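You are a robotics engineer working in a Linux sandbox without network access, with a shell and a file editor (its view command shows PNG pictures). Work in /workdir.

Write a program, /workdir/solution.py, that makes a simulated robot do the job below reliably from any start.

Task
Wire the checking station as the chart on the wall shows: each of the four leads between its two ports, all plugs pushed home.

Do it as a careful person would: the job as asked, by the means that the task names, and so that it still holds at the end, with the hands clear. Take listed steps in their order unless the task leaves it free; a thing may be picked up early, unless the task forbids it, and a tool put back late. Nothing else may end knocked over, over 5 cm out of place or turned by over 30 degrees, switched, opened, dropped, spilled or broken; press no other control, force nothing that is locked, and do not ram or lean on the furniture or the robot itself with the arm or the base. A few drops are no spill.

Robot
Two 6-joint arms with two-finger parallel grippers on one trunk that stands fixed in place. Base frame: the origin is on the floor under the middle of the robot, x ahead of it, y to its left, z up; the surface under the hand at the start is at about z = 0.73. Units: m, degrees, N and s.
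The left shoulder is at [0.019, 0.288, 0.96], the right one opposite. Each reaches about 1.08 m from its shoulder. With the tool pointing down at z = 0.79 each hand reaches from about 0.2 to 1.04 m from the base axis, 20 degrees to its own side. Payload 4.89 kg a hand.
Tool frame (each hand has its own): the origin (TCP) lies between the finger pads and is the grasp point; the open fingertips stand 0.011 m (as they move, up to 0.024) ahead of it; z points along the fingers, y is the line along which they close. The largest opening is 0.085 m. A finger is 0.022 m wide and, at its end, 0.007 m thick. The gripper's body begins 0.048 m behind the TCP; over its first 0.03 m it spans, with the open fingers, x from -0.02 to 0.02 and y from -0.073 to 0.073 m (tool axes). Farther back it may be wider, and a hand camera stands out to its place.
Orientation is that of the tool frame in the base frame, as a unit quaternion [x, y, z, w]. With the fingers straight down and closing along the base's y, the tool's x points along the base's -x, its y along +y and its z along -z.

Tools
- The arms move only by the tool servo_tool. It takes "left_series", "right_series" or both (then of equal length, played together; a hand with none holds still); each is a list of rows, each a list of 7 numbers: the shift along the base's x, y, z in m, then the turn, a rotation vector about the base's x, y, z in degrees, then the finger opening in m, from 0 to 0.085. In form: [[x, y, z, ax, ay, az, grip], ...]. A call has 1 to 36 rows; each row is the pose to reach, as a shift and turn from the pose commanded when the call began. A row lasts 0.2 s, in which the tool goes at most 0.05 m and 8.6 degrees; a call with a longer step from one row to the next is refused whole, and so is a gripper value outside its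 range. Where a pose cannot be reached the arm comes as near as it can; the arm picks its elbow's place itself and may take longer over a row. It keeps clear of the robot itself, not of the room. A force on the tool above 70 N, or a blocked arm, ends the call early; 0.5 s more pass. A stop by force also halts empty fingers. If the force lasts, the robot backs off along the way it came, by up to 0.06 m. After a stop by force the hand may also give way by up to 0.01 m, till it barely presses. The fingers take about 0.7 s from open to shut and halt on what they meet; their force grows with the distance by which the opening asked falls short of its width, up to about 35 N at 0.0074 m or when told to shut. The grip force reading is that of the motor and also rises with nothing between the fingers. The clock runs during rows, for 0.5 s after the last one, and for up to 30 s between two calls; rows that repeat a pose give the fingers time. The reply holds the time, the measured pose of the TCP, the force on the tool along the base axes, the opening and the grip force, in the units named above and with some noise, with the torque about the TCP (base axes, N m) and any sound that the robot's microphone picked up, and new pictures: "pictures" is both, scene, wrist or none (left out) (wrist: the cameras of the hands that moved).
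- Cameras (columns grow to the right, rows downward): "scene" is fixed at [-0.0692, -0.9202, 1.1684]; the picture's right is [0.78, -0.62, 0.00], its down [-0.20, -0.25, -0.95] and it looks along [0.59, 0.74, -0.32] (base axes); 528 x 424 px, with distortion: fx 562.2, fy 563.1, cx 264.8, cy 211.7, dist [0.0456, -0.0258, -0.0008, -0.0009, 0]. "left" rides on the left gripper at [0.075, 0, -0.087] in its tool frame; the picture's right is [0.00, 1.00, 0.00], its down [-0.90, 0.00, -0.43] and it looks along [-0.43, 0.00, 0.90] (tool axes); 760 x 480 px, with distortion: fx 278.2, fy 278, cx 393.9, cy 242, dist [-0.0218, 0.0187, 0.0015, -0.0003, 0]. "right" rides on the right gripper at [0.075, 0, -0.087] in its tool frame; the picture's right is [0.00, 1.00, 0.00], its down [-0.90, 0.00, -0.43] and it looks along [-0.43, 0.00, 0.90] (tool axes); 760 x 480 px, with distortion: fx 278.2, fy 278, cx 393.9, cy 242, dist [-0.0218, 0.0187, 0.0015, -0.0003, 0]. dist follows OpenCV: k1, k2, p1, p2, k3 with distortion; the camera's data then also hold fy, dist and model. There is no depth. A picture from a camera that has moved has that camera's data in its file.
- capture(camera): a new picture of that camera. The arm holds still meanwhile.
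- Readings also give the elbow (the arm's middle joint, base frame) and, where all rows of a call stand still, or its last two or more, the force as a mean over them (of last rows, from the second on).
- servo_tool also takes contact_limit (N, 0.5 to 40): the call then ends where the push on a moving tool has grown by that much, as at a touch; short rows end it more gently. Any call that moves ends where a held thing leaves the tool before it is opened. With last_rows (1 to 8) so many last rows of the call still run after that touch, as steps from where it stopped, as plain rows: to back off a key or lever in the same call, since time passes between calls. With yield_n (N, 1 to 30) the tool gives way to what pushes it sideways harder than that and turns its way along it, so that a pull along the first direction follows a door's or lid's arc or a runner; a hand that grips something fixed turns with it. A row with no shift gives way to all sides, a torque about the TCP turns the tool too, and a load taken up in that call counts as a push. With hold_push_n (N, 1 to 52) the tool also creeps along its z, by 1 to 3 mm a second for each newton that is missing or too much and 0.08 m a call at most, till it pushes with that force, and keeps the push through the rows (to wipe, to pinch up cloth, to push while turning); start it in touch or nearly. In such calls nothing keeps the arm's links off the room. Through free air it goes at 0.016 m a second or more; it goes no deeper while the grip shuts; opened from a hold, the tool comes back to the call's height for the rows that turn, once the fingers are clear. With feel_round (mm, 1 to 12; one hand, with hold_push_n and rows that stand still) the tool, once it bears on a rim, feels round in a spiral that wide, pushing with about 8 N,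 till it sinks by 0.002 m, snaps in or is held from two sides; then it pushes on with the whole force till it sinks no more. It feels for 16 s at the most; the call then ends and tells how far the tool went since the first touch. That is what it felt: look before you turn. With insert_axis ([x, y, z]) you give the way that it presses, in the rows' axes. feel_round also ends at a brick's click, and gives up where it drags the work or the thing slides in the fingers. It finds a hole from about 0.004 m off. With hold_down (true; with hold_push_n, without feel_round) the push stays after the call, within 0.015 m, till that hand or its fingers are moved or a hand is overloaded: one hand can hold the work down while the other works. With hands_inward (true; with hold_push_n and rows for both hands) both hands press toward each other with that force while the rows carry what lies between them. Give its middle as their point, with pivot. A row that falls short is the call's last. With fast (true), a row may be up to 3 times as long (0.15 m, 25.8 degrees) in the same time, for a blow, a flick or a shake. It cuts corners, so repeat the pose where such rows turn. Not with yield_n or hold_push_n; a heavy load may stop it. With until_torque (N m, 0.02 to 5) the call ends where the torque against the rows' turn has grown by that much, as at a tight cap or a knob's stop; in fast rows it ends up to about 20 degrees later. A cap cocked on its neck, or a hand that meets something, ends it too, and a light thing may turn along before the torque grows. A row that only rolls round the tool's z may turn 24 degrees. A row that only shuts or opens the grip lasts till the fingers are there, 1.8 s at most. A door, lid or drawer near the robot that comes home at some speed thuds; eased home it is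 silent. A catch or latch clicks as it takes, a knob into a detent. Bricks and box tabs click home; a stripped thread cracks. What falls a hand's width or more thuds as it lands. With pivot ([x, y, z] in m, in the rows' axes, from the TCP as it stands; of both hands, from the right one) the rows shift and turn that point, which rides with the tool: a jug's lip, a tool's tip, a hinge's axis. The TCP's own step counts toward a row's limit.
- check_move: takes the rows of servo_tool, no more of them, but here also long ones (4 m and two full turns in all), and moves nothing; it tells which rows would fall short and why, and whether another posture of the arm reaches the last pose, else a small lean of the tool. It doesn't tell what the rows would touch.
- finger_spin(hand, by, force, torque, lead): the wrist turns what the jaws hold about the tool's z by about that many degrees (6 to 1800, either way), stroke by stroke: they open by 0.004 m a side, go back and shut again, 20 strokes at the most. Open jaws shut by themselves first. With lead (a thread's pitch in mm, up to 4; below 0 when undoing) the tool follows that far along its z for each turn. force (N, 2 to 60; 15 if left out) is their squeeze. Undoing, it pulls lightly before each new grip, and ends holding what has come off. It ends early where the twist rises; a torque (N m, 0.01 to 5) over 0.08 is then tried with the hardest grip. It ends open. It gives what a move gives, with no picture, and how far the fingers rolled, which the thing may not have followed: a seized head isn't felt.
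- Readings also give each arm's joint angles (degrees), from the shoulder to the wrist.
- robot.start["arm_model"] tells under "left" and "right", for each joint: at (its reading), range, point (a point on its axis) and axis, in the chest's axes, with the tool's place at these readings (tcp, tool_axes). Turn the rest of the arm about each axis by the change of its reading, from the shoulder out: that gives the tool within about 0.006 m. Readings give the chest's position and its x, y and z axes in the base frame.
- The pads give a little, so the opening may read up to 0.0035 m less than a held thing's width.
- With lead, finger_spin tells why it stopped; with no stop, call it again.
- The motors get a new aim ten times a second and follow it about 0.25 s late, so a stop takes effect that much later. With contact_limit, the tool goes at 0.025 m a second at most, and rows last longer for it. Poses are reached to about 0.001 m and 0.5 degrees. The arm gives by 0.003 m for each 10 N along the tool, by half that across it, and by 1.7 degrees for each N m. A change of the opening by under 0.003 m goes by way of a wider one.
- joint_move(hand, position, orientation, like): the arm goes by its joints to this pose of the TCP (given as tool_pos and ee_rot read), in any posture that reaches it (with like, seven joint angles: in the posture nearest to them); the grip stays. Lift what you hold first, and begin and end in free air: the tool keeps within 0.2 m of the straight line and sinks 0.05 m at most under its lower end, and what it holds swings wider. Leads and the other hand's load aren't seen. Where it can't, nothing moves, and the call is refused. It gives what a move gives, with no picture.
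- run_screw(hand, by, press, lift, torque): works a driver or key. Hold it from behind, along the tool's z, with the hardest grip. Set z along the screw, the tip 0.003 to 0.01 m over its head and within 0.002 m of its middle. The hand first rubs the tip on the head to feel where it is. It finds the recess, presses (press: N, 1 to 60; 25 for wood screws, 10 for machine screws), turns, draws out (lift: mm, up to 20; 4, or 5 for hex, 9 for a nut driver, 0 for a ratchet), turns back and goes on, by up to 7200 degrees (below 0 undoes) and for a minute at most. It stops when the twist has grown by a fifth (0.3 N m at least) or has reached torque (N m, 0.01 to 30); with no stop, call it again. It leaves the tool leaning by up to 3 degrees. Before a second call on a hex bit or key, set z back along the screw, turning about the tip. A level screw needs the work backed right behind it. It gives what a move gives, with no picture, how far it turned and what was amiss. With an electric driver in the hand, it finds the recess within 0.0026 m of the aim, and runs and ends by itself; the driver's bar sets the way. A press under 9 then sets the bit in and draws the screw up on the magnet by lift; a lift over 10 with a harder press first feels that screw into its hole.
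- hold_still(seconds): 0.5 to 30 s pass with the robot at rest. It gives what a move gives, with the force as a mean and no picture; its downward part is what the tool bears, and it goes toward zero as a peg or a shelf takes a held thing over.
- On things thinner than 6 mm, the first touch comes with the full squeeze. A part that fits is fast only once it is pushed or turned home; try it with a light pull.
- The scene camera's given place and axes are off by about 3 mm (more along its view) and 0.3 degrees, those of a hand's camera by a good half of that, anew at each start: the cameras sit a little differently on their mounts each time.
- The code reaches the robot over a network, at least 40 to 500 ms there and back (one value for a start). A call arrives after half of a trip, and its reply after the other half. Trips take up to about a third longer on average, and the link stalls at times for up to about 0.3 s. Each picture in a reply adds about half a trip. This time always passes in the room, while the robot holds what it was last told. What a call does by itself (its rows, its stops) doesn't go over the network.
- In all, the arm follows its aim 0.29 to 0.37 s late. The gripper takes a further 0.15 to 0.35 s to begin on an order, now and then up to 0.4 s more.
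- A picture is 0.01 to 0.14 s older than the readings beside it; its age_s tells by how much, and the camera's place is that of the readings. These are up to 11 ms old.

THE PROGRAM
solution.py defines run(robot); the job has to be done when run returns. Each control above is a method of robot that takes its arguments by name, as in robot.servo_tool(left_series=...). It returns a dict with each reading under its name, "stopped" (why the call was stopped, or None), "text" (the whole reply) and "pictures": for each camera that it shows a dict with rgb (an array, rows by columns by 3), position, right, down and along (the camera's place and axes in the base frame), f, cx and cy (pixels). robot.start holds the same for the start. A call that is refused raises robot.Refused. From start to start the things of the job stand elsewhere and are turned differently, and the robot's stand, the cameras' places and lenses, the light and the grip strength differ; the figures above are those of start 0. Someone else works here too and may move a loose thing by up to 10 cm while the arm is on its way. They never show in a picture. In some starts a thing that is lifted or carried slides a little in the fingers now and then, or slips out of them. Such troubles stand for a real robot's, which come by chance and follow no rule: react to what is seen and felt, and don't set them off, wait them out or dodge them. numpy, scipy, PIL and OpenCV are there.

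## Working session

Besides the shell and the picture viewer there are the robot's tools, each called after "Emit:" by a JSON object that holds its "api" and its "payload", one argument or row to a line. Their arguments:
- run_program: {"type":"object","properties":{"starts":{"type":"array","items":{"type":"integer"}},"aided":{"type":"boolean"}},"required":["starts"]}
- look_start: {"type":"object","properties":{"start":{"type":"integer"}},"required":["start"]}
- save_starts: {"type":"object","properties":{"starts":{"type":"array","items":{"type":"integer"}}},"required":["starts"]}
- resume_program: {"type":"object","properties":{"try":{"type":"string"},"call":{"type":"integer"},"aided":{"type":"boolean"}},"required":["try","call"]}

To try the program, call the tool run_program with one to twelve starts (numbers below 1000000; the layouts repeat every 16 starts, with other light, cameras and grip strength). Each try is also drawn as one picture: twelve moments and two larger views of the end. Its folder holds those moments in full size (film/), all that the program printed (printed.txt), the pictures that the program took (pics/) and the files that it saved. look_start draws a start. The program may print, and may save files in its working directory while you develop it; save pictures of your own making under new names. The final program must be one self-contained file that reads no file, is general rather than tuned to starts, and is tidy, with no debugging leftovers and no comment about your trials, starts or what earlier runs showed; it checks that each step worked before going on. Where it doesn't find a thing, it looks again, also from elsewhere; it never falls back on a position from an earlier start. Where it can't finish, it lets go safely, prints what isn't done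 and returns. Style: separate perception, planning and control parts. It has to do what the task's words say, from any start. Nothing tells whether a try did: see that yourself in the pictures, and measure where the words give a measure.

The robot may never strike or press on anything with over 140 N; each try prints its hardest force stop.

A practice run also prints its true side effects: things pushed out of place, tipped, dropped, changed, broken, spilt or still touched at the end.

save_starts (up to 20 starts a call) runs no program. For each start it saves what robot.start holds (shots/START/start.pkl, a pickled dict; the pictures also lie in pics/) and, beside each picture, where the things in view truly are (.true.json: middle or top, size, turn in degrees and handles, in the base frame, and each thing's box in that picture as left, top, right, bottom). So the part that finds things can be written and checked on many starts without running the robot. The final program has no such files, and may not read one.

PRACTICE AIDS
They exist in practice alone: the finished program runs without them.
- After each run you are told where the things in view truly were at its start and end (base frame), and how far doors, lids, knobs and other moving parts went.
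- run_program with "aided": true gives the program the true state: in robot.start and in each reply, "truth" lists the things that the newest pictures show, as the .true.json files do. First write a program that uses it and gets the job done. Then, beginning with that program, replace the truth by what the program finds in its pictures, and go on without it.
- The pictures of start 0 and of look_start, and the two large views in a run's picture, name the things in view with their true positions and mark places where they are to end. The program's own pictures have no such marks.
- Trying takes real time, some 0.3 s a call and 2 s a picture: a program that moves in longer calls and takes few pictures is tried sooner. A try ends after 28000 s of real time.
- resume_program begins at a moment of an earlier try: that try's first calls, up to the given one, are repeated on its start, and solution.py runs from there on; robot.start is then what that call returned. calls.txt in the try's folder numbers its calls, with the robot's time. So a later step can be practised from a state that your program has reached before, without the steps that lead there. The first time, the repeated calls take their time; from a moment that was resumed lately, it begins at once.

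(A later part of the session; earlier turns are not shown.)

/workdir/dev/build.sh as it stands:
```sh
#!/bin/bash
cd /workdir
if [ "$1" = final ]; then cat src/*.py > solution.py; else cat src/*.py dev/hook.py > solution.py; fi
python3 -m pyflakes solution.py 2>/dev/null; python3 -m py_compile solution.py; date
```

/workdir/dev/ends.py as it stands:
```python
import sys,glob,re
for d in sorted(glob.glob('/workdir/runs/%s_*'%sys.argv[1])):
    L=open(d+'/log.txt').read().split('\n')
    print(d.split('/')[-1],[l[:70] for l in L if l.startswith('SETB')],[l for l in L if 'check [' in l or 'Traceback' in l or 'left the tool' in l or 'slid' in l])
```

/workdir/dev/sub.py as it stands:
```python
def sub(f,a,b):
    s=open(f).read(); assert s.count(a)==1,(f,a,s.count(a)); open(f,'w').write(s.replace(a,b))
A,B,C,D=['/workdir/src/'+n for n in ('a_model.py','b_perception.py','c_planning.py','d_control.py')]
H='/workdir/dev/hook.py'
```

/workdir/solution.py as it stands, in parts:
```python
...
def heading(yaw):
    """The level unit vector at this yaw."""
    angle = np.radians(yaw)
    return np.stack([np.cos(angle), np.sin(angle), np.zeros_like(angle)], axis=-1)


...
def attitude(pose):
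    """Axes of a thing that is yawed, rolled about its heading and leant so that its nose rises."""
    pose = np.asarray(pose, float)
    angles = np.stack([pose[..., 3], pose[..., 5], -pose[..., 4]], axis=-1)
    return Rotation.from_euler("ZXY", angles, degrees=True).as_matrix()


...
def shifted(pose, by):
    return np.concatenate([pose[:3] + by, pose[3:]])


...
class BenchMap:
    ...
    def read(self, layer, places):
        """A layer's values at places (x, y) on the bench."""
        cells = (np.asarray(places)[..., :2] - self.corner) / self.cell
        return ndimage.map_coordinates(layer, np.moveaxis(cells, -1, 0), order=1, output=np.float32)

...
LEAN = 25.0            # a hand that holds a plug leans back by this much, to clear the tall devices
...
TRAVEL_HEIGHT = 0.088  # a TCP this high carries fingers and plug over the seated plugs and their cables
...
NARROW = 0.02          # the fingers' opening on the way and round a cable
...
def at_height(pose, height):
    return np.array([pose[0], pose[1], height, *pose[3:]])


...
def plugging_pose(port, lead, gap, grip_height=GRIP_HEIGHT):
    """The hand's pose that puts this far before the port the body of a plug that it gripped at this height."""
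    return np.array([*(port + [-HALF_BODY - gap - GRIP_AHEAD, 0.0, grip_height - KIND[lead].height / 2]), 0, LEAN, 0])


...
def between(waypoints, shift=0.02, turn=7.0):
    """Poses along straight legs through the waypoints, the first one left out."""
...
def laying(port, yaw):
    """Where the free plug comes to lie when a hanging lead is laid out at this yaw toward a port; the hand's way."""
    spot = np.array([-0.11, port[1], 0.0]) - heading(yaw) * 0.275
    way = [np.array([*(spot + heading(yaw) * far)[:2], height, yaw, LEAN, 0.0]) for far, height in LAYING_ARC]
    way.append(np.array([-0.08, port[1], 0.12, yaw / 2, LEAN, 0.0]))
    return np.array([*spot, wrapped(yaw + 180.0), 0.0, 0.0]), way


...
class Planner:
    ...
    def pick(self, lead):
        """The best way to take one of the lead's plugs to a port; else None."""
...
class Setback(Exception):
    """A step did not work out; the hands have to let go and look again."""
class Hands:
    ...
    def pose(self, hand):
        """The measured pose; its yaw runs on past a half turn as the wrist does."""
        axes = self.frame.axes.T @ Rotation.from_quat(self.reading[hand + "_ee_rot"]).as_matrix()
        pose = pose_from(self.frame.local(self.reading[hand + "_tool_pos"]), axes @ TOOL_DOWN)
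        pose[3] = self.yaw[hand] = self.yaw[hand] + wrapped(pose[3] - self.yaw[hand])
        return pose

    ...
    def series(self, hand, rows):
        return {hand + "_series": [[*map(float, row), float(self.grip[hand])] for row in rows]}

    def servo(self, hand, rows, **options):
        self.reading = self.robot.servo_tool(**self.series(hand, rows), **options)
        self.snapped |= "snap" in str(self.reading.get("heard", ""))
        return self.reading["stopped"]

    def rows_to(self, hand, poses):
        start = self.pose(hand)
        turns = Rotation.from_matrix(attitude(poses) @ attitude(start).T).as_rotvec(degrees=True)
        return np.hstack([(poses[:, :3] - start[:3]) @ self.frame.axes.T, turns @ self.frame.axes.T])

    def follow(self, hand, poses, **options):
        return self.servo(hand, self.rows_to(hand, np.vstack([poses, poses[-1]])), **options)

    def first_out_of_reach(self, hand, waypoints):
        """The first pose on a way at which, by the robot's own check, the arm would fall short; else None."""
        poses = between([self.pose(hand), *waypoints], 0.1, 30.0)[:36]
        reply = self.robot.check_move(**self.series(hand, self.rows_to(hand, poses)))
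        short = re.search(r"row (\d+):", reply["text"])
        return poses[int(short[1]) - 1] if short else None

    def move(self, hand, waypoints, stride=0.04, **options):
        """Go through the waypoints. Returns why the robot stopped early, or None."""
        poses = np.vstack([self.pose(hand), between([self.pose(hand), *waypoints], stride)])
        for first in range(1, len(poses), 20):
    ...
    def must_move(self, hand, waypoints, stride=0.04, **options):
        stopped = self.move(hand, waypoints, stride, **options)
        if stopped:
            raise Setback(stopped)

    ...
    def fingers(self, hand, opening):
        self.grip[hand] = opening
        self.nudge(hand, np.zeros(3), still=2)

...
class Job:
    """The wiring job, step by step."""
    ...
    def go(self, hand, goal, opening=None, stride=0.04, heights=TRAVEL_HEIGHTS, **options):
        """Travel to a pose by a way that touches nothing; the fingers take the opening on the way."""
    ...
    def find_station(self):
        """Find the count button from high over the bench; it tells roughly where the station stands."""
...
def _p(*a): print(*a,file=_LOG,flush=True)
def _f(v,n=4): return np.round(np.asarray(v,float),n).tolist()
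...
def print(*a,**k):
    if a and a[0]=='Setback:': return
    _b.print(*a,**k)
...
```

Emit:
{"api": "run_program", "payload": {
  "starts": [129,134,138,145,150,154,131,135,140,143]
}}

```text
start 129: the program ran to its end; ended at 787 s after 261 calls; force stops 0; side effects: none; picture: runs/021_start129/film.png
truly, at the start (base frame, m): red lead middle [0.44, 0.096, 0.733]; red lead plug middle [0.428, 0.271, 0.736], turned 5.0 degrees; red lead plug middle [0.459, -0.079, 0.736], turned -175.0 degrees; blue lead middle [0.389, 0.201, 0.733]; blue lead plug middle [0.401, 0.377, 0.736], turned -3.0 degrees; blue lead plug middle [0.385, 0.026, 0.736], turned 177.0 degrees; white lead middle [0.354, -0.35, 0.732]; white lead plug middle [0.381, -0.177, 0.735], turned -8.0 degrees; white lead plug middle [0.334, -0.525, 0.735], turned 172.0 degrees; black lead middle [0.464, -0.384, 0.733]; black lead plug middle [0.486, -0.208, 0.736], turned -6.0 degrees; black lead plug middle [0.449, -0.562, 0.736], turned 174.0 degrees
truly, at the end (base frame, m): red lead middle [0.402, 0.109, 0.751]; red lead plug middle [0.491, 0.059, 0.772], turned -90.0 degrees; red lead plug middle [0.491, 0.16, 0.772], turned -90.0 degrees; blue lead middle [0.401, -0.077, 0.75]; blue lead plug middle [0.491, 0.005, 0.772], turned -90.0 degrees; blue lead plug middle [0.491, -0.16, 0.771], turned -90.0 degrees; white lead middle [0.412, -0.16, 0.752]; white lead plug middle [0.49, -0.049, 0.772], turned -90.0 degrees; white lead plug middle [0.491, -0.272, 0.772], turned -90.0 degrees; black lead middle [0.394, -0.38, 0.751]; black lead plug middle [0.493, -0.328, 0.772], turned -90.0 degrees; black lead plug middle [0.493, -0.43, 0.772], turned -90.0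 degrees
All four leads are plugged in and checked.
LPLPLPL!L!TLfhP 202MB

start 134: the program ran to its end; ended at 714 s after 231 calls; force stops 0; side effects: none; picture: runs/021_start134/film.png
truly, at the start (base frame, m): red lead middle [0.496, 0.264, 0.733]; red lead plug middle [0.548, 0.432, 0.736], turned -13.0 degrees; red lead plug middle [0.469, 0.09, 0.736], turned 167.0 degrees; blue lead middle [0.349, 0.15, 0.733]; blue lead plug middle [0.363, 0.325, 0.736], turned -3.0 degrees; blue lead plug middle [0.344, -0.026, 0.736], turned 177.0 degrees; white lead middle [0.28, -0.246, 0.732]; white lead plug middle [0.269, -0.071, 0.735], turned 5.0 degrees; white lead plug middle [0.3, -0.421, 0.735], turned -175.0 degrees; black lead middle [0.45, -0.283, 0.733]; black lead plug middle [0.408, -0.11, 0.736], turned 15.0 degrees; black lead plug middle [0.501, -0.454, 0.736], turned -165.0 degrees
truly, at the end (base frame, m): red lead middle [0.397, 0.163, 0.752]; red lead plug middle [0.491, 0.109, 0.772], turned -90.0 degrees; red lead plug middle [0.491, 0.21, 0.772], turned -90.0 degrees; blue lead middle [0.401, -0.028, 0.751]; blue lead plug middle [0.491, 0.055, 0.772], turned -90.0 degrees; blue lead plug middle [0.491, -0.11, 0.772], turned -90.0 degrees; white lead middle [0.411, -0.11, 0.752]; white lead plug middle [0.49, 0.001, 0.772], turned -90.0 degrees; white lead plug middle [0.491, -0.222, 0.772], turned -90.0 degrees; black lead middle [0.394, -0.328, 0.751]; black lead plug middle [0.493, -0.278, 0.772], turned -90.0 degrees; black lead plug middle [0.493, -0.38, 0.772], turned -90.0 degrees
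All four leads are plugged in and checked.
LPLPLPTLP 190MB

start 138: the program ran to its end; ended at 702 s after 235 calls; force stops 0; side effects: none; picture: runs/021_start138/film.png
truly, at the start (base frame, m): red lead middle [0.372, 0.195, 0.735]; red lead plug middle [0.421, 0.363, 0.736], turned -15.0 degrees; red lead plug middle [0.335, 0.023, 0.737], turned 167.0 degrees; blue lead middle [0.366, 0.126, 0.734]; blue lead plug middle [0.428, -0.038, 0.736], turned -160.0 degrees; white lead middle [0.304, -0.288, 0.732]; white lead plug middle [0.328, -0.114, 0.735], turned -7.0 degrees; white lead plug middle [0.288, -0.463, 0.735], turned 173.0 degrees; black lead middle [0.475, -0.296, 0.733]; black lead plug middle [0.458, -0.119, 0.736], turned 7.0 degrees; black lead plug middle [0.5, -0.472, 0.736], turned -173.0 degrees
truly, at the end (base frame, m): red lead middle [0.395, 0.158, 0.751]; red lead plug middle [0.491, 0.21, 0.772], turned -89.0 degrees; red lead plug middle [0.49, 0.109, 0.772], turned -90.0 degrees; blue lead middle [0.401, -0.024, 0.751]; blue lead plug middle [0.491, 0.055, 0.772], turned -90.0 degrees; blue lead plug middle [0.491, -0.11, 0.772], turned -90.0 degrees; white lead middle [0.412, -0.11, 0.752]; white lead plug middle [0.491, -0.222, 0.772], turned -90.0 degrees; black lead middle [0.394, -0.327, 0.751]; black lead plug middle [0.493, -0.278, 0.772], turned -90.0 degrees; black lead plug middle [0.493, -0.38, 0.772], turned -90.0 degrees
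All four leads are plugged in and checked.
LPTLPLPLP 193MB

start 145: the program ran to its end; ended at 670 s after 236 calls; force stops 0; side effects: none; picture: runs/021_start145/film.png
truly, at the start (base frame, m): red lead middle [0.44, 0.096, 0.733]; red lead plug middle [0.428, 0.271, 0.736], turned 5.0 degrees; red lead plug middle [0.459, -0.079, 0.736], turned -175.0 degrees; blue lead middle [0.389, 0.201, 0.733]; blue lead plug middle [0.401, 0.377, 0.736], turned -3.0 degrees; blue lead plug middle [0.385, 0.026, 0.736], turned 177.0 degrees; white lead middle [0.354, -0.35, 0.732]; white lead plug middle [0.381, -0.177, 0.735], turned -8.0 degrees; white lead plug middle [0.334, -0.525, 0.735], turned 172.0 degrees; black lead middle [0.464, -0.384, 0.733]; black lead plug middle [0.486, -0.208, 0.736], turned -6.0 degrees; black lead plug middle [0.449, -0.562, 0.736], turned 174.0 degrees
truly, at the end (base frame, m): red lead middle [0.402, 0.109, 0.751]; red lead plug middle [0.491, 0.059, 0.772], turned -90.0 degrees; red lead plug middle [0.491, 0.16, 0.772], turned -90.0 degrees; blue lead middle [0.401, -0.078, 0.751]; blue lead plug middle [0.491, 0.005, 0.772], turned -90.0 degrees; blue lead plug middle [0.491, -0.16, 0.772], turned -90.0 degrees; white lead middle [0.412, -0.16, 0.752]; white lead plug middle [0.491, -0.049, 0.772], turned -90.0 degrees; white lead plug middle [0.491, -0.272, 0.772], turned -90.0 degrees; black lead middle [0.403, -0.377, 0.75]; black lead plug middle [0.493, -0.43, 0.772], turned -89.0 degrees; black lead plug middle [0.493, -0.328, 0.772], turned -90.0 degrees
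All four leads are plugged in and checked.
LPLPLPLPh 191MB

start 150: the program ran to its end; ended at 691 s after 239 calls; force stops 0; side effects: none; picture: runs/021_start150/film.png
truly, at the start (base frame, m): red lead middle [0.496, 0.265, 0.733]; red lead plug middle [0.548, 0.433, 0.736], turned -13.0 degrees; red lead plug middle [0.469, 0.09, 0.736], turned 167.0 degrees; blue lead middle [0.349, 0.15, 0.733]; blue lead plug middle [0.363, 0.326, 0.736], turned -3.0 degrees; blue lead plug middle [0.344, -0.025, 0.736], turned 177.0 degrees; white lead middle [0.28, -0.246, 0.732]; white lead plug middle [0.269, -0.071, 0.735], turned 5.0 degrees; white lead plug middle [0.3, -0.421, 0.735], turned -175.0 degrees; black lead middle [0.451, -0.283, 0.733]; black lead plug middle [0.408, -0.11, 0.736], turned 15.0 degrees; black lead plug middle [0.501, -0.454, 0.736], turned -165.0 degrees
truly, at the end (base frame, m): red lead middle [0.397, 0.163, 0.751]; red lead plug middle [0.491, 0.109, 0.772], turned -90.0 degrees; red lead plug middle [0.491, 0.21, 0.772], turned -90.0 degrees; blue lead middle [0.401, -0.027, 0.751]; blue lead plug middle [0.491, 0.055, 0.772], turned -90.0 degrees; blue lead plug middle [0.491, -0.11, 0.772], turned -90.0 degrees; white lead middle [0.412, -0.11, 0.752]; white lead plug middle [0.491, 0.001, 0.772], turned -90.0 degrees; white lead plug middle [0.491, -0.222, 0.772], turned -90.0 degrees; black lead middle [0.394, -0.327, 0.751]; black lead plug middle [0.493, -0.278, 0.772], turned -90.0 degrees; black lead plug middle [0.493, -0.38, 0.772], turned -90.0 degrees
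All four leads are plugged in and checked.
LPLPLPTLP 189MB

start 154: the program ran to its end; ended at 667 s after 237 calls; force stops 0; side effects: none; picture: runs/021_start154/film.png
truly, at the start (base frame, m): red lead middle [0.372, 0.195, 0.735]; red lead plug middle [0.421, 0.363, 0.736], turned -15.0 degrees; red lead plug middle [0.335, 0.023, 0.737], turned 167.0 degrees; blue lead middle [0.366, 0.126, 0.734]; blue lead plug middle [0.314, 0.294, 0.736], turned 17.0 degrees; blue lead plug middle [0.428, -0.038, 0.736], turned -160.0 degrees; white lead middle [0.304, -0.288, 0.732]; white lead plug middle [0.328, -0.114, 0.735], turned -7.0 degrees; white lead plug middle [0.288, -0.463, 0.735], turned 173.0 degrees; black lead middle [0.475, -0.296, 0.733]; black lead plug middle [0.458, -0.119, 0.736], turned 7.0 degrees; black lead plug middle [0.5, -0.472, 0.736], turned -173.0 degrees
truly, at the end (base frame, m): red lead middle [0.395, 0.158, 0.752]; red lead plug middle [0.491, 0.21, 0.772], turned -90.0 degrees; red lead plug middle [0.49, 0.109, 0.773], turned -90.0 degrees; blue lead middle [0.401, -0.024, 0.75]; blue lead plug middle [0.491, 0.055, 0.772], turned -90.0 degrees; blue lead plug middle [0.491, -0.11, 0.772], turned -90.0 degrees; white lead middle [0.41, -0.109, 0.757]; white lead plug middle [0.491, -0.222, 0.772], turned -90.0 degrees; black lead middle [0.403, -0.327, 0.75]; black lead plug middle [0.493, -0.38, 0.772], turned -90.0 degrees; black lead plug middle [0.493, -0.278, 0.772], turned -90.0 degrees
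All four leads are plugged in and checked.
LPLPTLPLP 188MB

start 131: the program ran to its end; ended at 692 s after 244 calls; force stops 0; side effects: none; picture: runs/021_start131/film.png
truly, at the start (base frame, m): red lead middle [0.565, 0.276, 0.733]; red lead plug middle [0.606, 0.447, 0.736], turned -12.0 degrees; red lead plug middle [0.533, 0.104, 0.736], turned 168.0 degrees; blue lead middle [0.427, 0.088, 0.733]; blue lead plug middle [0.461, 0.261, 0.736], turned -10.0 degrees; blue lead plug middle [0.401, -0.086, 0.736], turned 170.0 degrees; white lead middle [0.558, -0.168, 0.732]; white lead plug middle [0.54, 0.006, 0.735], turned 7.0 degrees; white lead plug middle [0.583, -0.342, 0.735], turned -173.0 degrees; black lead middle [0.539, -0.291, 0.733]; black lead plug middle [0.501, -0.118, 0.736], turned 14.0 degrees; black lead plug middle [0.586, -0.463, 0.736], turned -166.0 degrees
truly, at the end (base frame, m): red lead middle [0.495, 0.207, 0.751]; red lead plug middle [0.591, 0.26, 0.772], turned -90.0 degrees; red lead plug middle [0.591, 0.159, 0.772], turned -90.0 degrees; blue lead middle [0.509, 0.023, 0.749]; blue lead plug middle [0.591, -0.06, 0.772], turned -90.0 degrees; blue lead plug middle [0.591, 0.105, 0.772], turned -90.0 degrees; white lead middle [0.512, -0.06, 0.752]; white lead plug middle [0.59, 0.051, 0.772], turned -90.0 degrees; white lead plug middle [0.591, -0.172, 0.772], turned -90.0 degrees; black lead middle [0.503, -0.277, 0.75]; black lead plug middle [0.593, -0.33, 0.772], turned -90.0 degrees; black lead plug middle [0.593, -0.228, 0.772], turned -90.0 degrees
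All four leads are plugged in and checked.
TLPTLPfhLPLfhP 186MB

start 135: the program ran to its end; ended at 718 s after 248 calls; force stops 0; side effects: none; picture: runs/021_start135/film.png
truly, at the start (base frame, m): red lead middle [0.613, 0.148, 0.733]; red lead plug middle [0.59, 0.322, 0.736], turned 9.0 degrees; red lead plug middle [0.645, -0.025, 0.736], turned -171.0 degrees; blue lead middle [0.519, 0.191, 0.733]; blue lead plug middle [0.536, 0.367, 0.736], turned -4.0 degrees; blue lead plug middle [0.511, 0.016, 0.736], turned 176.0 degrees; white lead middle [0.554, -0.341, 0.732]; white lead plug middle [0.62, -0.178, 0.735], turned -21.0 degrees; white lead plug middle [0.495, -0.506, 0.735], turned 159.0 degrees; black lead middle [0.546, -0.198, 0.733]; black lead plug middle [0.604, -0.03, 0.736], turned -18.0 degrees; black lead plug middle [0.496, -0.369, 0.736], turned 162.0 degrees
truly, at the end (base frame, m): red lead middle [0.552, 0.157, 0.751]; red lead plug middle [0.641, 0.109, 0.772], turned -90.0 degrees; red lead plug middle [0.641, 0.21, 0.772], turned -90.0 degrees; blue lead middle [0.558, -0.027, 0.751]; blue lead plug middle [0.641, -0.11, 0.772], turned -90.0 degrees; blue lead plug middle [0.641, 0.055, 0.772], turned -90.0 degrees; white lead middle [0.562, -0.111, 0.752]; white lead plug middle [0.641, 0.001, 0.772], turned -90.0 degrees; white lead plug middle [0.64, -0.222, 0.772], turned -90.0 degrees; black lead middle [0.544, -0.33, 0.751]; black lead plug middle [0.643, -0.278, 0.772], turned -90.0 degrees; black lead plug middle [0.643, -0.38, 0.772], turned -90.0 degrees
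All four leads are plugged in and checked.
TL!LPL!LPLPLP 198MB

start 140: the program ran to its end; ended at 675 s after 230 calls; force stops 0; side effects: none; picture: runs/021_start140/film.png
truly, at the start (base frame, m): red lead middle [0.61, 0.129, 0.733]; red lead plug middle [0.652, 0.301, 0.736], turned -10.0 degrees; red lead plug middle [0.567, -0.042, 0.736], turned 165.0 degrees; blue lead middle [0.554, 0.156, 0.734]; blue lead plug middle [0.503, 0.324, 0.736], turned 15.0 degrees; blue lead plug middle [0.62, -0.004, 0.737], turned -161.0 degrees; white lead middle [0.548, -0.37, 0.732]; white lead plug middle [0.508, -0.199, 0.735], turned 15.0 degrees; white lead plug middle [0.596, -0.539, 0.735], turned -165.0 degrees; black lead middle [0.609, -0.345, 0.733]; black lead plug middle [0.591, -0.168, 0.736], turned 7.0 degrees; black lead plug middle [0.635, -0.521, 0.736], turned -173.0 degrees
truly, at the end (base frame, m): red lead middle [0.545, 0.111, 0.751]; red lead plug middle [0.641, 0.16, 0.772], turned -90.0 degrees; red lead plug middle [0.641, 0.059, 0.772], turned -90.0 degrees; blue lead middle [0.558, -0.078, 0.75]; blue lead plug middle [0.641, -0.16, 0.772], turned -90.0 degrees; blue lead plug middle [0.641, 0.005, 0.772], turned -90.0 degrees; white lead middle [0.57, -0.161, 0.754]; white lead plug middle [0.641, -0.272, 0.772], turned -90.0 degrees; white lead plug middle [0.64, -0.049, 0.772], turned -90.0 degrees; black lead middle [0.544, -0.378, 0.751]; black lead plug middle [0.643, -0.328, 0.772], turned -90.0 degrees; black lead plug middle [0.643, -0.43, 0.772], turned -90.0 degrees
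All four leads are plugged in and checked.
LPTLPLPLP 188MB

start 143: the program ran to its end; ended at 656 s after 222 calls; force stops 0; side effects: none; picture: runs/021_start143/film.png
truly, at the start (base frame, m): red lead middle [0.487, 0.17, 0.734]; red lead plug middle [0.48, 0.346, 0.736], turned 0.0 degrees; red lead plug middle [0.483, -0.006, 0.736], turned -180.0 degrees; blue lead middle [0.517, 0.346, 0.733]; blue lead plug middle [0.578, 0.511, 0.736], turned -19.0 degrees; blue lead plug middle [0.463, 0.179, 0.736], turned 161.0 degrees; white lead middle [0.554, -0.163, 0.732]; white lead plug middle [0.554, 0.012, 0.735], turned 1.0 degrees; white lead plug middle [0.562, -0.339, 0.735], turned -179.0 degrees; black lead middle [0.477, -0.085, 0.733]; black lead plug middle [0.527, 0.085, 0.736], turned -15.0 degrees; black lead plug middle [0.434, -0.258, 0.736], turned 165.0 degrees
truly, at the end (base frame, m): red lead middle [0.554, 0.258, 0.75]; red lead plug middle [0.641, 0.209, 0.772], turned -90.0 degrees; red lead plug middle [0.641, 0.31, 0.772], turned -89.0 degrees; blue lead middle [0.551, 0.073, 0.751]; blue lead plug middle [0.641, 0.155, 0.772], turned -90.0 degrees; blue lead plug middle [0.641, -0.01, 0.772], turned -90.0 degrees; white lead middle [0.569, -0.011, 0.754]; white lead plug middle [0.64, -0.122, 0.772], turned -90.0 degrees; white lead plug middle [0.64, 0.101, 0.772], turned -90.0 degrees; black lead middle [0.553, -0.227, 0.75]; black lead plug middle [0.643, -0.28, 0.772], turned -90.0 degrees; black lead plug middle [0.643, -0.178, 0.772], turned -90.0 degrees
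All four leads are plugged in and checked.
LPL!LPLPLP 200MB
```

```bash
cd /workdir && python3 dev/ends.py 021; grep -h 'next_step\|SETB' runs/021_start129/log.txt runs/021_start135/log.txt runs/021_start143/log.txt | cut -c1-140; ls runs/021_start154/film
```

```text
021_start129 ['SETBACK in take the right arm would fall short', 'SETBACK in take the right arm would fall short'] ['   #166 check [-0.128, -0.109, 0.44, 85.0, 25.0, 0.0]', '   #175 check [-0.073, -0.107, 0.44, 100.0, 25.0, 0.0]']
021_start131 [] []
021_start134 [] []
021_start135 ['SETBACK in take the right arm would fall short', 'SETBACK in take the right arm would fall short'] ['   #41 check [-0.183, 0.182, 0.44, 70.0, 25.0, 0.0]', '   #96 check [-0.165, -0.103, 0.44, 75.0, 25.0, 0.0]']
021_start138 [] []
021_start140 [] []
021_start143 ['SETBACK in take the right arm would fall short'] ['   #70 check [-0.092, 0.17, 0.44, 95.0, 25.0, 0.0]']
021_start145 [] []
021_start150 [] []
021_start154 [] []
next_step (0.2s) LICK right white(-0.124,0.254,82 q0.71 n84) -> power unit COUNTER open 0.029 cost 0 [-0.16, 0.18, 75.0] over []
next_step (0.1s) PICK right white(-0.170,0.129,274 q0.76 n84) -> piece counter POWER open 0.029 cost 0  over []
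next_step (0.2s) LICK right blue(-0.103,0.807,86 q0.76 n84) -> power unit VACUUM open 0.025 cost 0 [-0.18, 0.24, 70.0] over []
next_step (0.1s) PICK right blue(-0.192,0.181,263 q0.77 n84) -> thread vacuum POWER open 0.025 cost 0  over []
next_step (0.2s) LICK left red(-0.076,0.702,95 q0.77 n84) -> power unit LIGHT open 0.025 cost 0 [-0.16, 0.69, -75.0] over ['white', 'blue']
next_step (0.0s) PICK left red(-0.201,0.749,104 q0.72 n82) -> light panel POWER open 0.025 cost 0  over []
next_step (0.1s) LICK right black(-0.057,-0.130,264 q0.72 n71) -> piece counter BUTTON open 0.025 cost 0 [-0.13, -0.11, 85.0] over []
SETBACK in take the right arm would fall short
next_step (0.2s) LICK right black(-0.057,-0.130,264 q0.73 n71) -> piece counter BUTTON open 0.025 cost 0 [-0.07, -0.11, 100.0] over []
SETBACK in take the right arm would fall short
next_step (0.3s) T right black [-0.051, -0.089, 76.334, 0.0] -> [-0.088, -0.074, 122.34]
next_step (0.2s) LICK right black(-0.069,-0.110,288 q0.72 n84) -> count button OUT open 0.025 cost 0 [-0.18, 0.2, -70.0] over ['white']
next_step (0.1s) PICK right black(-0.190,0.250,98 q0.63 n83) -> piece counter BUTTON open 0.025 cost 0  over []
next_step (1.0s) T left red [-0.057, 0.661, -40.834, 12.0] -> [-0.085, 0.633, -75.185]
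next_step (0.2s) LICK right white(-0.161,-0.127,250 q0.70 n84) -> power unit COUNTER open 0.029 cost 0 [-0.18, 0.18, 70.0] over []
SETBACK in take the right arm would fall short
next_step (0.2s) LICK right white(-0.160,-0.127,252 q0.70 n84) -> piece counter POWER open 0.029 cost 0 [-0.18, 0.36, -70.0] over []
next_step (0.1s) PICK left white(-0.195,0.418,102 q0.67 n84) -> power unit COUNTER open 0.029 cost 0  over []
next_step (0.1s) LICK right black(-0.158,0.012,252 q0.82 n84) -> piece counter BUTTON open 0.025 cost 0 [-0.16, -0.1, 75.0] over ['white']
SETBACK in take the right arm would fall short
next_step (0.2s) LICK right black(-0.158,0.012,253 q0.82 n84) -> count button OUT open 0.025 cost 0 [-0.18, 0.2, -70.0] over ['white']
next_step (0.1s) PICK right black(-0.191,0.249,98 q0.54 n83) -> piece counter BUTTON open 0.025 cost 0  over []
next_step (0.1s) LICK left blue(-0.143,0.395,267 q0.80 n84) -> power unit VACUUM open 0.025 cost 0 [-0.18, 0.24, 70.0] over []
next_step (0.1s) PICK right blue(-0.222,0.186,253 q0.75 n84) -> thread vacuum POWER open 0.025 cost 0  over []
next_step (0.1s) LICK left red(-0.094,0.680,100 q0.80 n67) -> power unit LIGHT open 0.025 cost 0 [-0.16, 0.69, -75.0] over []
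next_step (0.1s) PICK left red(-0.199,0.746,104 q0.75 n81) -> light panel POWER open 0.025 cost 0  over []
next_step (0.3s) LICK left red(-0.172,0.275,270 q0.81 n84) -> light panel POWER open 0.025 cost 0 [-0.18, 0.39, 70.0] over []
next_step (0.1s) PICK left red(-0.210,0.341,253 q0.81 n81) -> power unit LIGHT open 0.025 cost 0  over []
next_step (0.3s) LICK right white(-0.094,-0.058,274 q0.80 n84) -> power unit COUNTER open 0.029 cost 0 [-0.09, 0.17, 95.0] over []
SETBACK in take the right arm would fall short
next_step (0.2s) LICK right white(-0.100,0.293,90 q0.67 n84) -> piece counter POWER open 0.029 cost 0 [-0.15, 0.37, -80.0] over []
next_step (0.1s) PICK left white(-0.180,0.429,94 q0.69 n84) -> power unit COUNTER open 0.029 cost 0  over []
next_step (0.1s) LICK right black(-0.219,0.024,256 q0.73 n84) -> piece counter BUTTON open 0.025 cost 0 [-0.16, -0.1, 75.0] over []
next_step (0.1s) PICK right black(-0.196,-0.158,259 q0.80 n82) -> count button OUT open 0.025 cost 0  over []
next_step (0.1s) LICK left blue(-0.075,0.792,72 q0.81 n84) -> power unit VACUUM open 0.025 cost 0 [-0.18, 0.24, 70.0] over []
next_step (0.1s) PICK right blue(-0.190,0.183,264 q0.69 n84) -> thread vacuum POWER open 0.025 cost 0  over []
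00_0s.png
01_27s.png
02_57s.png
03_85s.png
04_132s.png
05_176s.png
06_221s.png
07_294s.png
08_367s.png
09_445s.png
10_559s.png
11_667s.png
```

View /workdir/runs/021_start154/film.png

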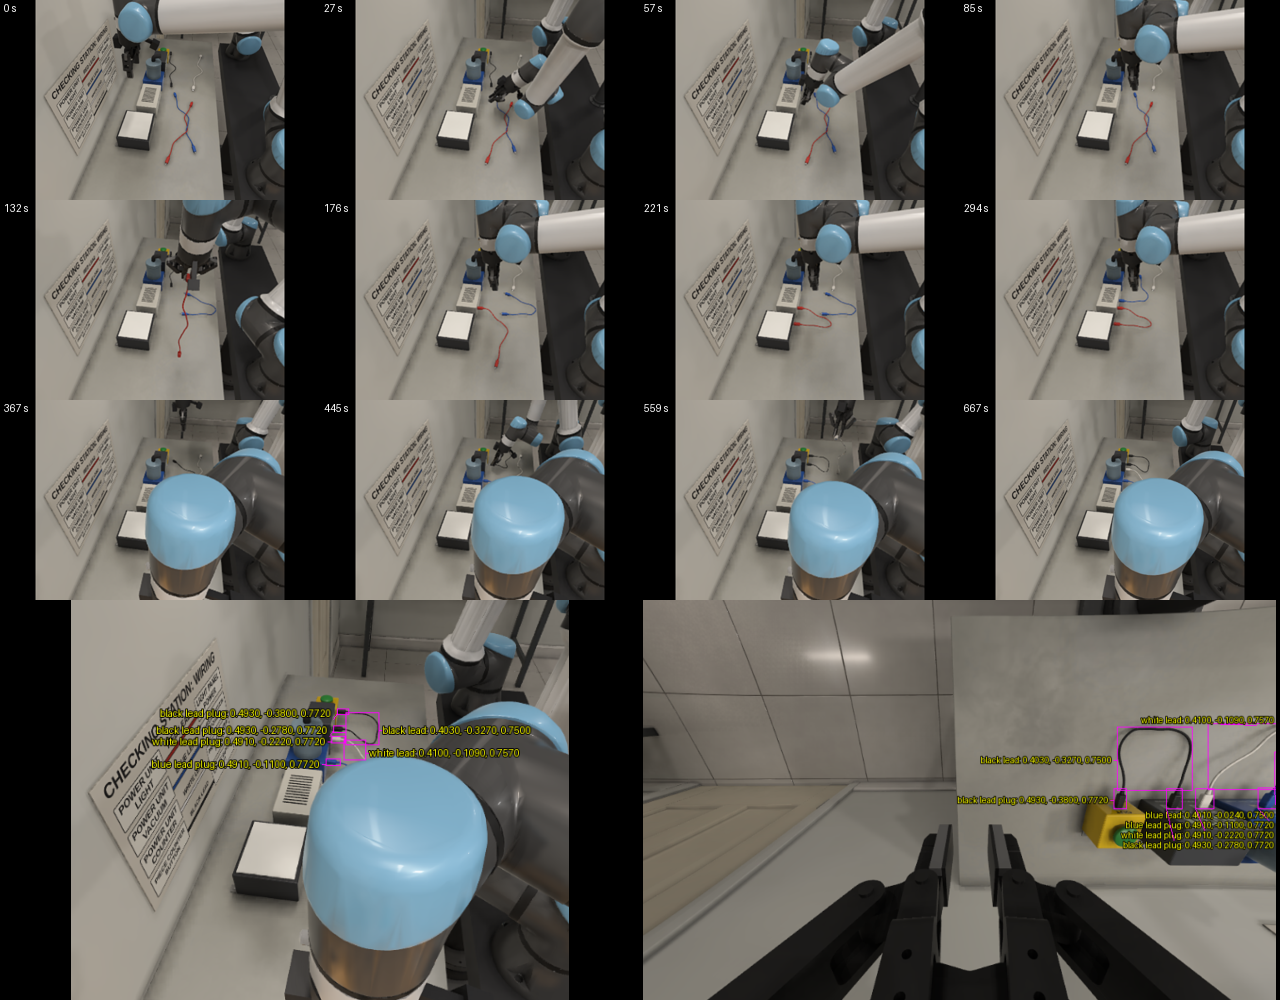

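```bash
cd /workdir && grep -B4 'check \[' runs/021_start129/log.txt | cut -c1-130; cat > dev/exp_check.py <<'EOF'

def run(robot):
    job=Job(robot); job.find_station(); H=job.hands; hand='right'
    g=np.array([-.057,-.12,.0275,264,25,0])
    job.go(hand,at_height(g,.076),NARROW)
    for yaw in (85.,100.):
        _,way=laying(job.space.ports['piece counter BUTTON'],yaw)
        poses=between([H.pose(hand),g,at_height(g,.088),np.array([-.12,.1,.44,264,25,0]),*way],.1,30.)
        rows=H.rows_to(hand,poses); print(np.round(rows[:,3:]).astype(int).tolist())
        print(robot.check_move(**H.series(hand,rows))['text'])
        for k in range(1,len(rows)):
            if rows[k,3:]@rows[k-1,3:]<-90**2: rows[k,3:]*=1-360/np.linalg.norm(rows[k,3:])
        print(np.round(rows[:,5]).astype(int).tolist())
        print(robot.check_move(**H.series(hand,rows))['text'])
EOF
cat src/*.py dev/exp_check.py > solution.py; python3 -m py_compile solution.py
```

```text
   #163 t509 l [-0.1247, 1.0911, 0.3529] [0.1, 0.1, 0.2] F[-0.6, 0.2, 0.3] w0.0195   
   #164 t514 r [-0.0568, -0.1174, 0.0757] [-95.5, 24.9, 0.1] F[0.7, -0.1, 0.1] w0.0248   
   #165 look 33 right look_closely
look_closely (0.1s) black(-0.057,-0.129,264 q0.72 n71)
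   #166 check [-0.128, -0.109, 0.44, 85.0, 25.0, 0.0]
--
   #172 t533 l [-0.1237, 1.094, 0.3501] [-0.2, 0.0, -0.5] F[-0.8, 0.2, 0.0] w0.0195   
   #173 t538 r [-0.054, -0.1208, 0.077] [-95.4, 25.4, 0.0] F[0.3, -0.4, -0.7] w0.0248   
   #174 look 36 right look_closely
look_closely (0.1s) black(-0.057,-0.129,264 q0.73 n71)
   #175 check [-0.073, -0.107, 0.44, 100.0, 25.0, 0.0]
```

Emit:
{"api": "run_program", "payload": {
  "starts": [129],
  "aided": true
}}

```text
start 129: the program crashed; ended at 7 s after 3 calls; force stops 0; side effects: none; picture: runs/022_start129/film.png
truly, at the start (base frame, m): red lead middle [0.44, 0.096, 0.733]; red lead plug middle [0.428, 0.271, 0.736], turned 5.0 degrees; red lead plug middle [0.459, -0.079, 0.736], turned -175.0 degrees; blue lead middle [0.389, 0.201, 0.733]; blue lead plug middle [0.401, 0.377, 0.736], turned -3.0 degrees; blue lead plug middle [0.385, 0.026, 0.736], turned 177.0 degrees; white lead middle [0.354, -0.35, 0.732]; white lead plug middle [0.381, -0.177, 0.735], turned -8.0 degrees; white lead plug middle [0.334, -0.525, 0.735], turned 172.0 degrees; black lead middle [0.464, -0.384, 0.733]; black lead plug middle [0.486, -0.208, 0.736], turned -6.0 degrees; black lead plug middle [0.449, -0.562, 0.736], turned 174.0 degrees
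truly, at the end (base frame, m): red lead middle [0.44, 0.096, 0.733]; red lead plug middle [0.428, 0.271, 0.736], turned 5.0 degrees; red lead plug middle [0.459, -0.079, 0.736], turned -175.0 degrees; blue lead middle [0.389, 0.201, 0.733]; blue lead plug middle [0.401, 0.377, 0.736], turned -3.0 degrees; blue lead plug middle [0.385, 0.026, 0.736], turned 177.0 degrees; white lead middle [0.354, -0.35, 0.732]; white lead plug middle [0.381, -0.177, 0.735], turned -8.0 degrees; white lead plug middle [0.334, -0.525, 0.735], turned 172.0 degrees; black lead middle [0.464, -0.384, 0.733]; black lead plug middle [0.486, -0.208, 0.736], turned -6.0 degrees; black lead plug middle [0.449, -0.562, 0.736], turned 174.0 degrees
Traceback (most recent call last):
  File "solution.py", line 1567, in run
    job.go(hand,at_height(g,.076),NARROW)
    ~~~~~~^^^^^^^^^^^^^^^^^^^^^^^^^^^^^^^
  File "solution.py", line 1239, in go
    raise Setback("no free way for the %s hand" % hand)
<run_path>.Setback: no free way for the right hand
```

```bash
cd /workdir && sed -i 's/264/-96/g' dev/exp_check.py && cat src/*.py dev/exp_check.py > solution.py
```

```text
(no output)
```

Emit:
{"api": "run_program", "payload": {
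  "starts": [129],
  "aided": true
}}

```text
start 129: the program ran to its end; ended at 12 s after 8 calls; force stops 0; side effects: none; picture: runs/023_start129/film.png
truly, at the start (base frame, m): red lead middle [0.44, 0.096, 0.733]; red lead plug middle [0.428, 0.271, 0.736], turned 5.0 degrees; red lead plug middle [0.459, -0.079, 0.736], turned -175.0 degrees; blue lead middle [0.389, 0.201, 0.733]; blue lead plug middle [0.401, 0.377, 0.736], turned -3.0 degrees; blue lead plug middle [0.385, 0.026, 0.736], turned 177.0 degrees; white lead middle [0.354, -0.35, 0.732]; white lead plug middle [0.381, -0.177, 0.735], turned -8.0 degrees; white lead plug middle [0.334, -0.525, 0.735], turned 172.0 degrees; black lead middle [0.464, -0.384, 0.733]; black lead plug middle [0.486, -0.208, 0.736], turned -6.0 degrees; black lead plug middle [0.449, -0.562, 0.736], turned 174.0 degrees
truly, at the end (base frame, m): red lead middle [0.44, 0.096, 0.733]; red lead plug middle [0.428, 0.271, 0.736], turned 5.0 degrees; red lead plug middle [0.459, -0.079, 0.736], turned -175.0 degrees; blue lead middle [0.389, 0.201, 0.733]; blue lead plug middle [0.401, 0.377, 0.736], turned -3.0 degrees; blue lead plug middle [0.385, 0.026, 0.736], turned 177.0 degrees; white lead middle [0.354, -0.35, 0.732]; white lead plug middle [0.381, -0.177, 0.735], turned -8.0 degrees; white lead plug middle [0.334, -0.525, 0.735], turned 172.0 degrees; black lead middle [0.464, -0.384, 0.733]; black lead plug middle [0.486, -0.208, 0.736], turned -6.0 degrees; black lead plug middle [0.449, -0.562, 0.736], turned 174.0 degrees
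[[0, 0, 0], [0, 0, 0], [0, 0, 0], [0, 0, 0], [0, 0, 0], [0, 0, 0], [0, 0, 0], [0, 0, 26], [0, 0, 52], [0, 0, 78], [0, 0, 104], [0, 0, 129], [0, 0, 155], [0, 0, -179], [0, 0, -179], [0, 0, -179], [0, 0, -179], [0, 0, -179], [0, 0, -179], [0, 0, 160], [0, 0, 139]]
right hand would fall short: row 14, 15, 16, 17, 18, 19, 20 (row 14: joint 6 at its end (1 is at the shoulder); short by 0.004 m and 57.0 degrees; another posture of the arm reaches the last pose)
[0, 0, 0, 0, 0, 0, 0, 26, 52, 78, 104, 129, 155, 181, 181, 181, 181, 181, 181, 160, 139]
every row is in reach
[[0, 0, 0], [0, 0, 0], [0, 0, 0], [0, 0, 0], [0, 0, 0], [0, 0, 0], [0, 0, 0], [0, 0, 28], [0, 0, 56], [0, 0, 84], [0, 0, 112], [0, 0, 140], [0, 0, 168], [0, 0, -164], [0, 0, -164], [0, 0, -164], [0, 0, -164], [0, 0, -164], [0, 0, -164], [0, 0, 171], [0, 0, 146]]
right hand would fall short: row 14, 15, 16, 17, 18, 19, 20 (row 14: joint 6 at its end (1 is at the shoulder); short by 0.003 m and 49.0 degrees; another posture of the arm reaches the last pose)
[0, 0, 0, 0, 0, 0, 0, 28, 56, 84, 112, 140, 168, 196, 196, 196, 196, 196, 196, 171, 146]
every row is in reach
```

```bash
cd /workdir && cat > /tmp/e.py <<'EOF'
exec(open('/workdir/dev/sub.py').read())
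sub(D,'''    def rows_to(self, hand, poses):
        start = self.pose(hand)
        turns = Rotation.from_matrix(attitude(poses) @ attitude(start).T).as_rotvec(degrees=True)
        return np.hstack([(poses[:, :3] - start[:3]) @ self.frame.axes.T, turns @ self.frame.axes.T])

    def follow(self, hand, poses, **options):
        return self.servo(hand, self.rows_to(hand, np.vstack([poses, poses[-1]])), **options)

    def first_out_of_reach(self, hand, waypoints):
        """The first pose on a way at which, by the robot's own check, the arm would fall short; else None."""
        poses = between([self.pose(hand), *waypoints], 0.1, 30.0)[:36]
        reply = self.robot.check_move(**self.series(hand, self.rows_to(hand, poses)))
        short = re.search(r"row (\\d+):", reply["text"])
''','''    def follow(self, hand, poses, **options):
        start = self.pose(hand)
        turns = Rotation.from_matrix(attitude(poses) @ attitude(start).T).as_rotvec(degrees=True)
        rows = list(np.hstack([(poses[:, :3] - start[:3]) @ self.frame.axes.T, turns @ self.frame.axes.T]))
        return self.servo(hand, rows + rows[-1:], **options)

    def first_out_of_reach(self, hand, waypoints):
        """On a way that keeps the hand's lean, the first pose that the robot's own check rules out; else None."""
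        start = self.pose(hand)
        poses = between([start, *waypoints], 0.1, 30.0)[:36]
        rows = [[*(self.frame.axes @ step[:3]), 0.0, 0.0, step[3]] for step in poses - start]
        short = re.search(r"row (\\d+):", self.robot.check_move(**self.series(hand, rows))["text"])
''')
EOF
python3 /tmp/e.py; cat > dev/fault.py <<'EOF'

# ---- fault injection (development only) ----
_insert0=Job.insert; _lower0=Job.lower
def _rng(s):
    if 'rng' not in _S: _S['rng']=np.random.default_rng(int(np.asarray(s.hands.robot.start['pictures']['scene']['rgb'],np.int64).sum())); _S['nf']=0
    return _S['rng']
def _drop(s,hand):
    H=s.hands; H.fingers(hand,0.03); H.fingers(hand,0.0); raise Setback('INJECTED drop')
def _insert(s,pick,height):
    rng=_rng(s); H=s.hands; hand=pick.hand
    if _S['nf']<3 and rng.random()<.4:
        _S['nf']+=1; kind=rng.choice(['drop','drop','snag']); lead=pick.plug.lead
        front=at_height(plugging_pose(s.space.ports[pick.port],lead,.02),TRAVEL_HEIGHT)
        way=between([H.pose(hand),*(pick.way or [front])],.02); k=rng.integers(1,len(way)+1)
        H.must_move(hand,list(way[:k]),.021,contact_limit=6)
        _p('INJECT',kind,lead,_f(H.pose(hand),3)); _S['steps'].append('(%s%.0f)'%(kind[0],H.pose(hand)[2]*100))
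        if kind=='drop': _drop(s,hand)
        raise Setback('INJECTED snag')
    return _insert0(s,pick,height)
Job.insert=_insert
def _lower(s,hand,pose):
    rng=_rng(s)
    if pose[4]==LEAN and rng.random()<.3:
        along,lean=rng.uniform(-.005,.005),rng.uniform(-8,8)
        pose=shifted(pose,heading(pose[3])*along+[0,0,.0005]); pose[4]+=lean
        _p('INJECT slide %.1f %.1f'%(along*1e3,lean)); _S['steps'].append('(~)')
    return _lower0(s,hand,pose)
Job.lower=_lower
EOF
dev/build.sh; cat dev/fault.py >> solution.py; python3 -m py_compile solution.py
```

```text
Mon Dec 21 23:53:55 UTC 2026
```

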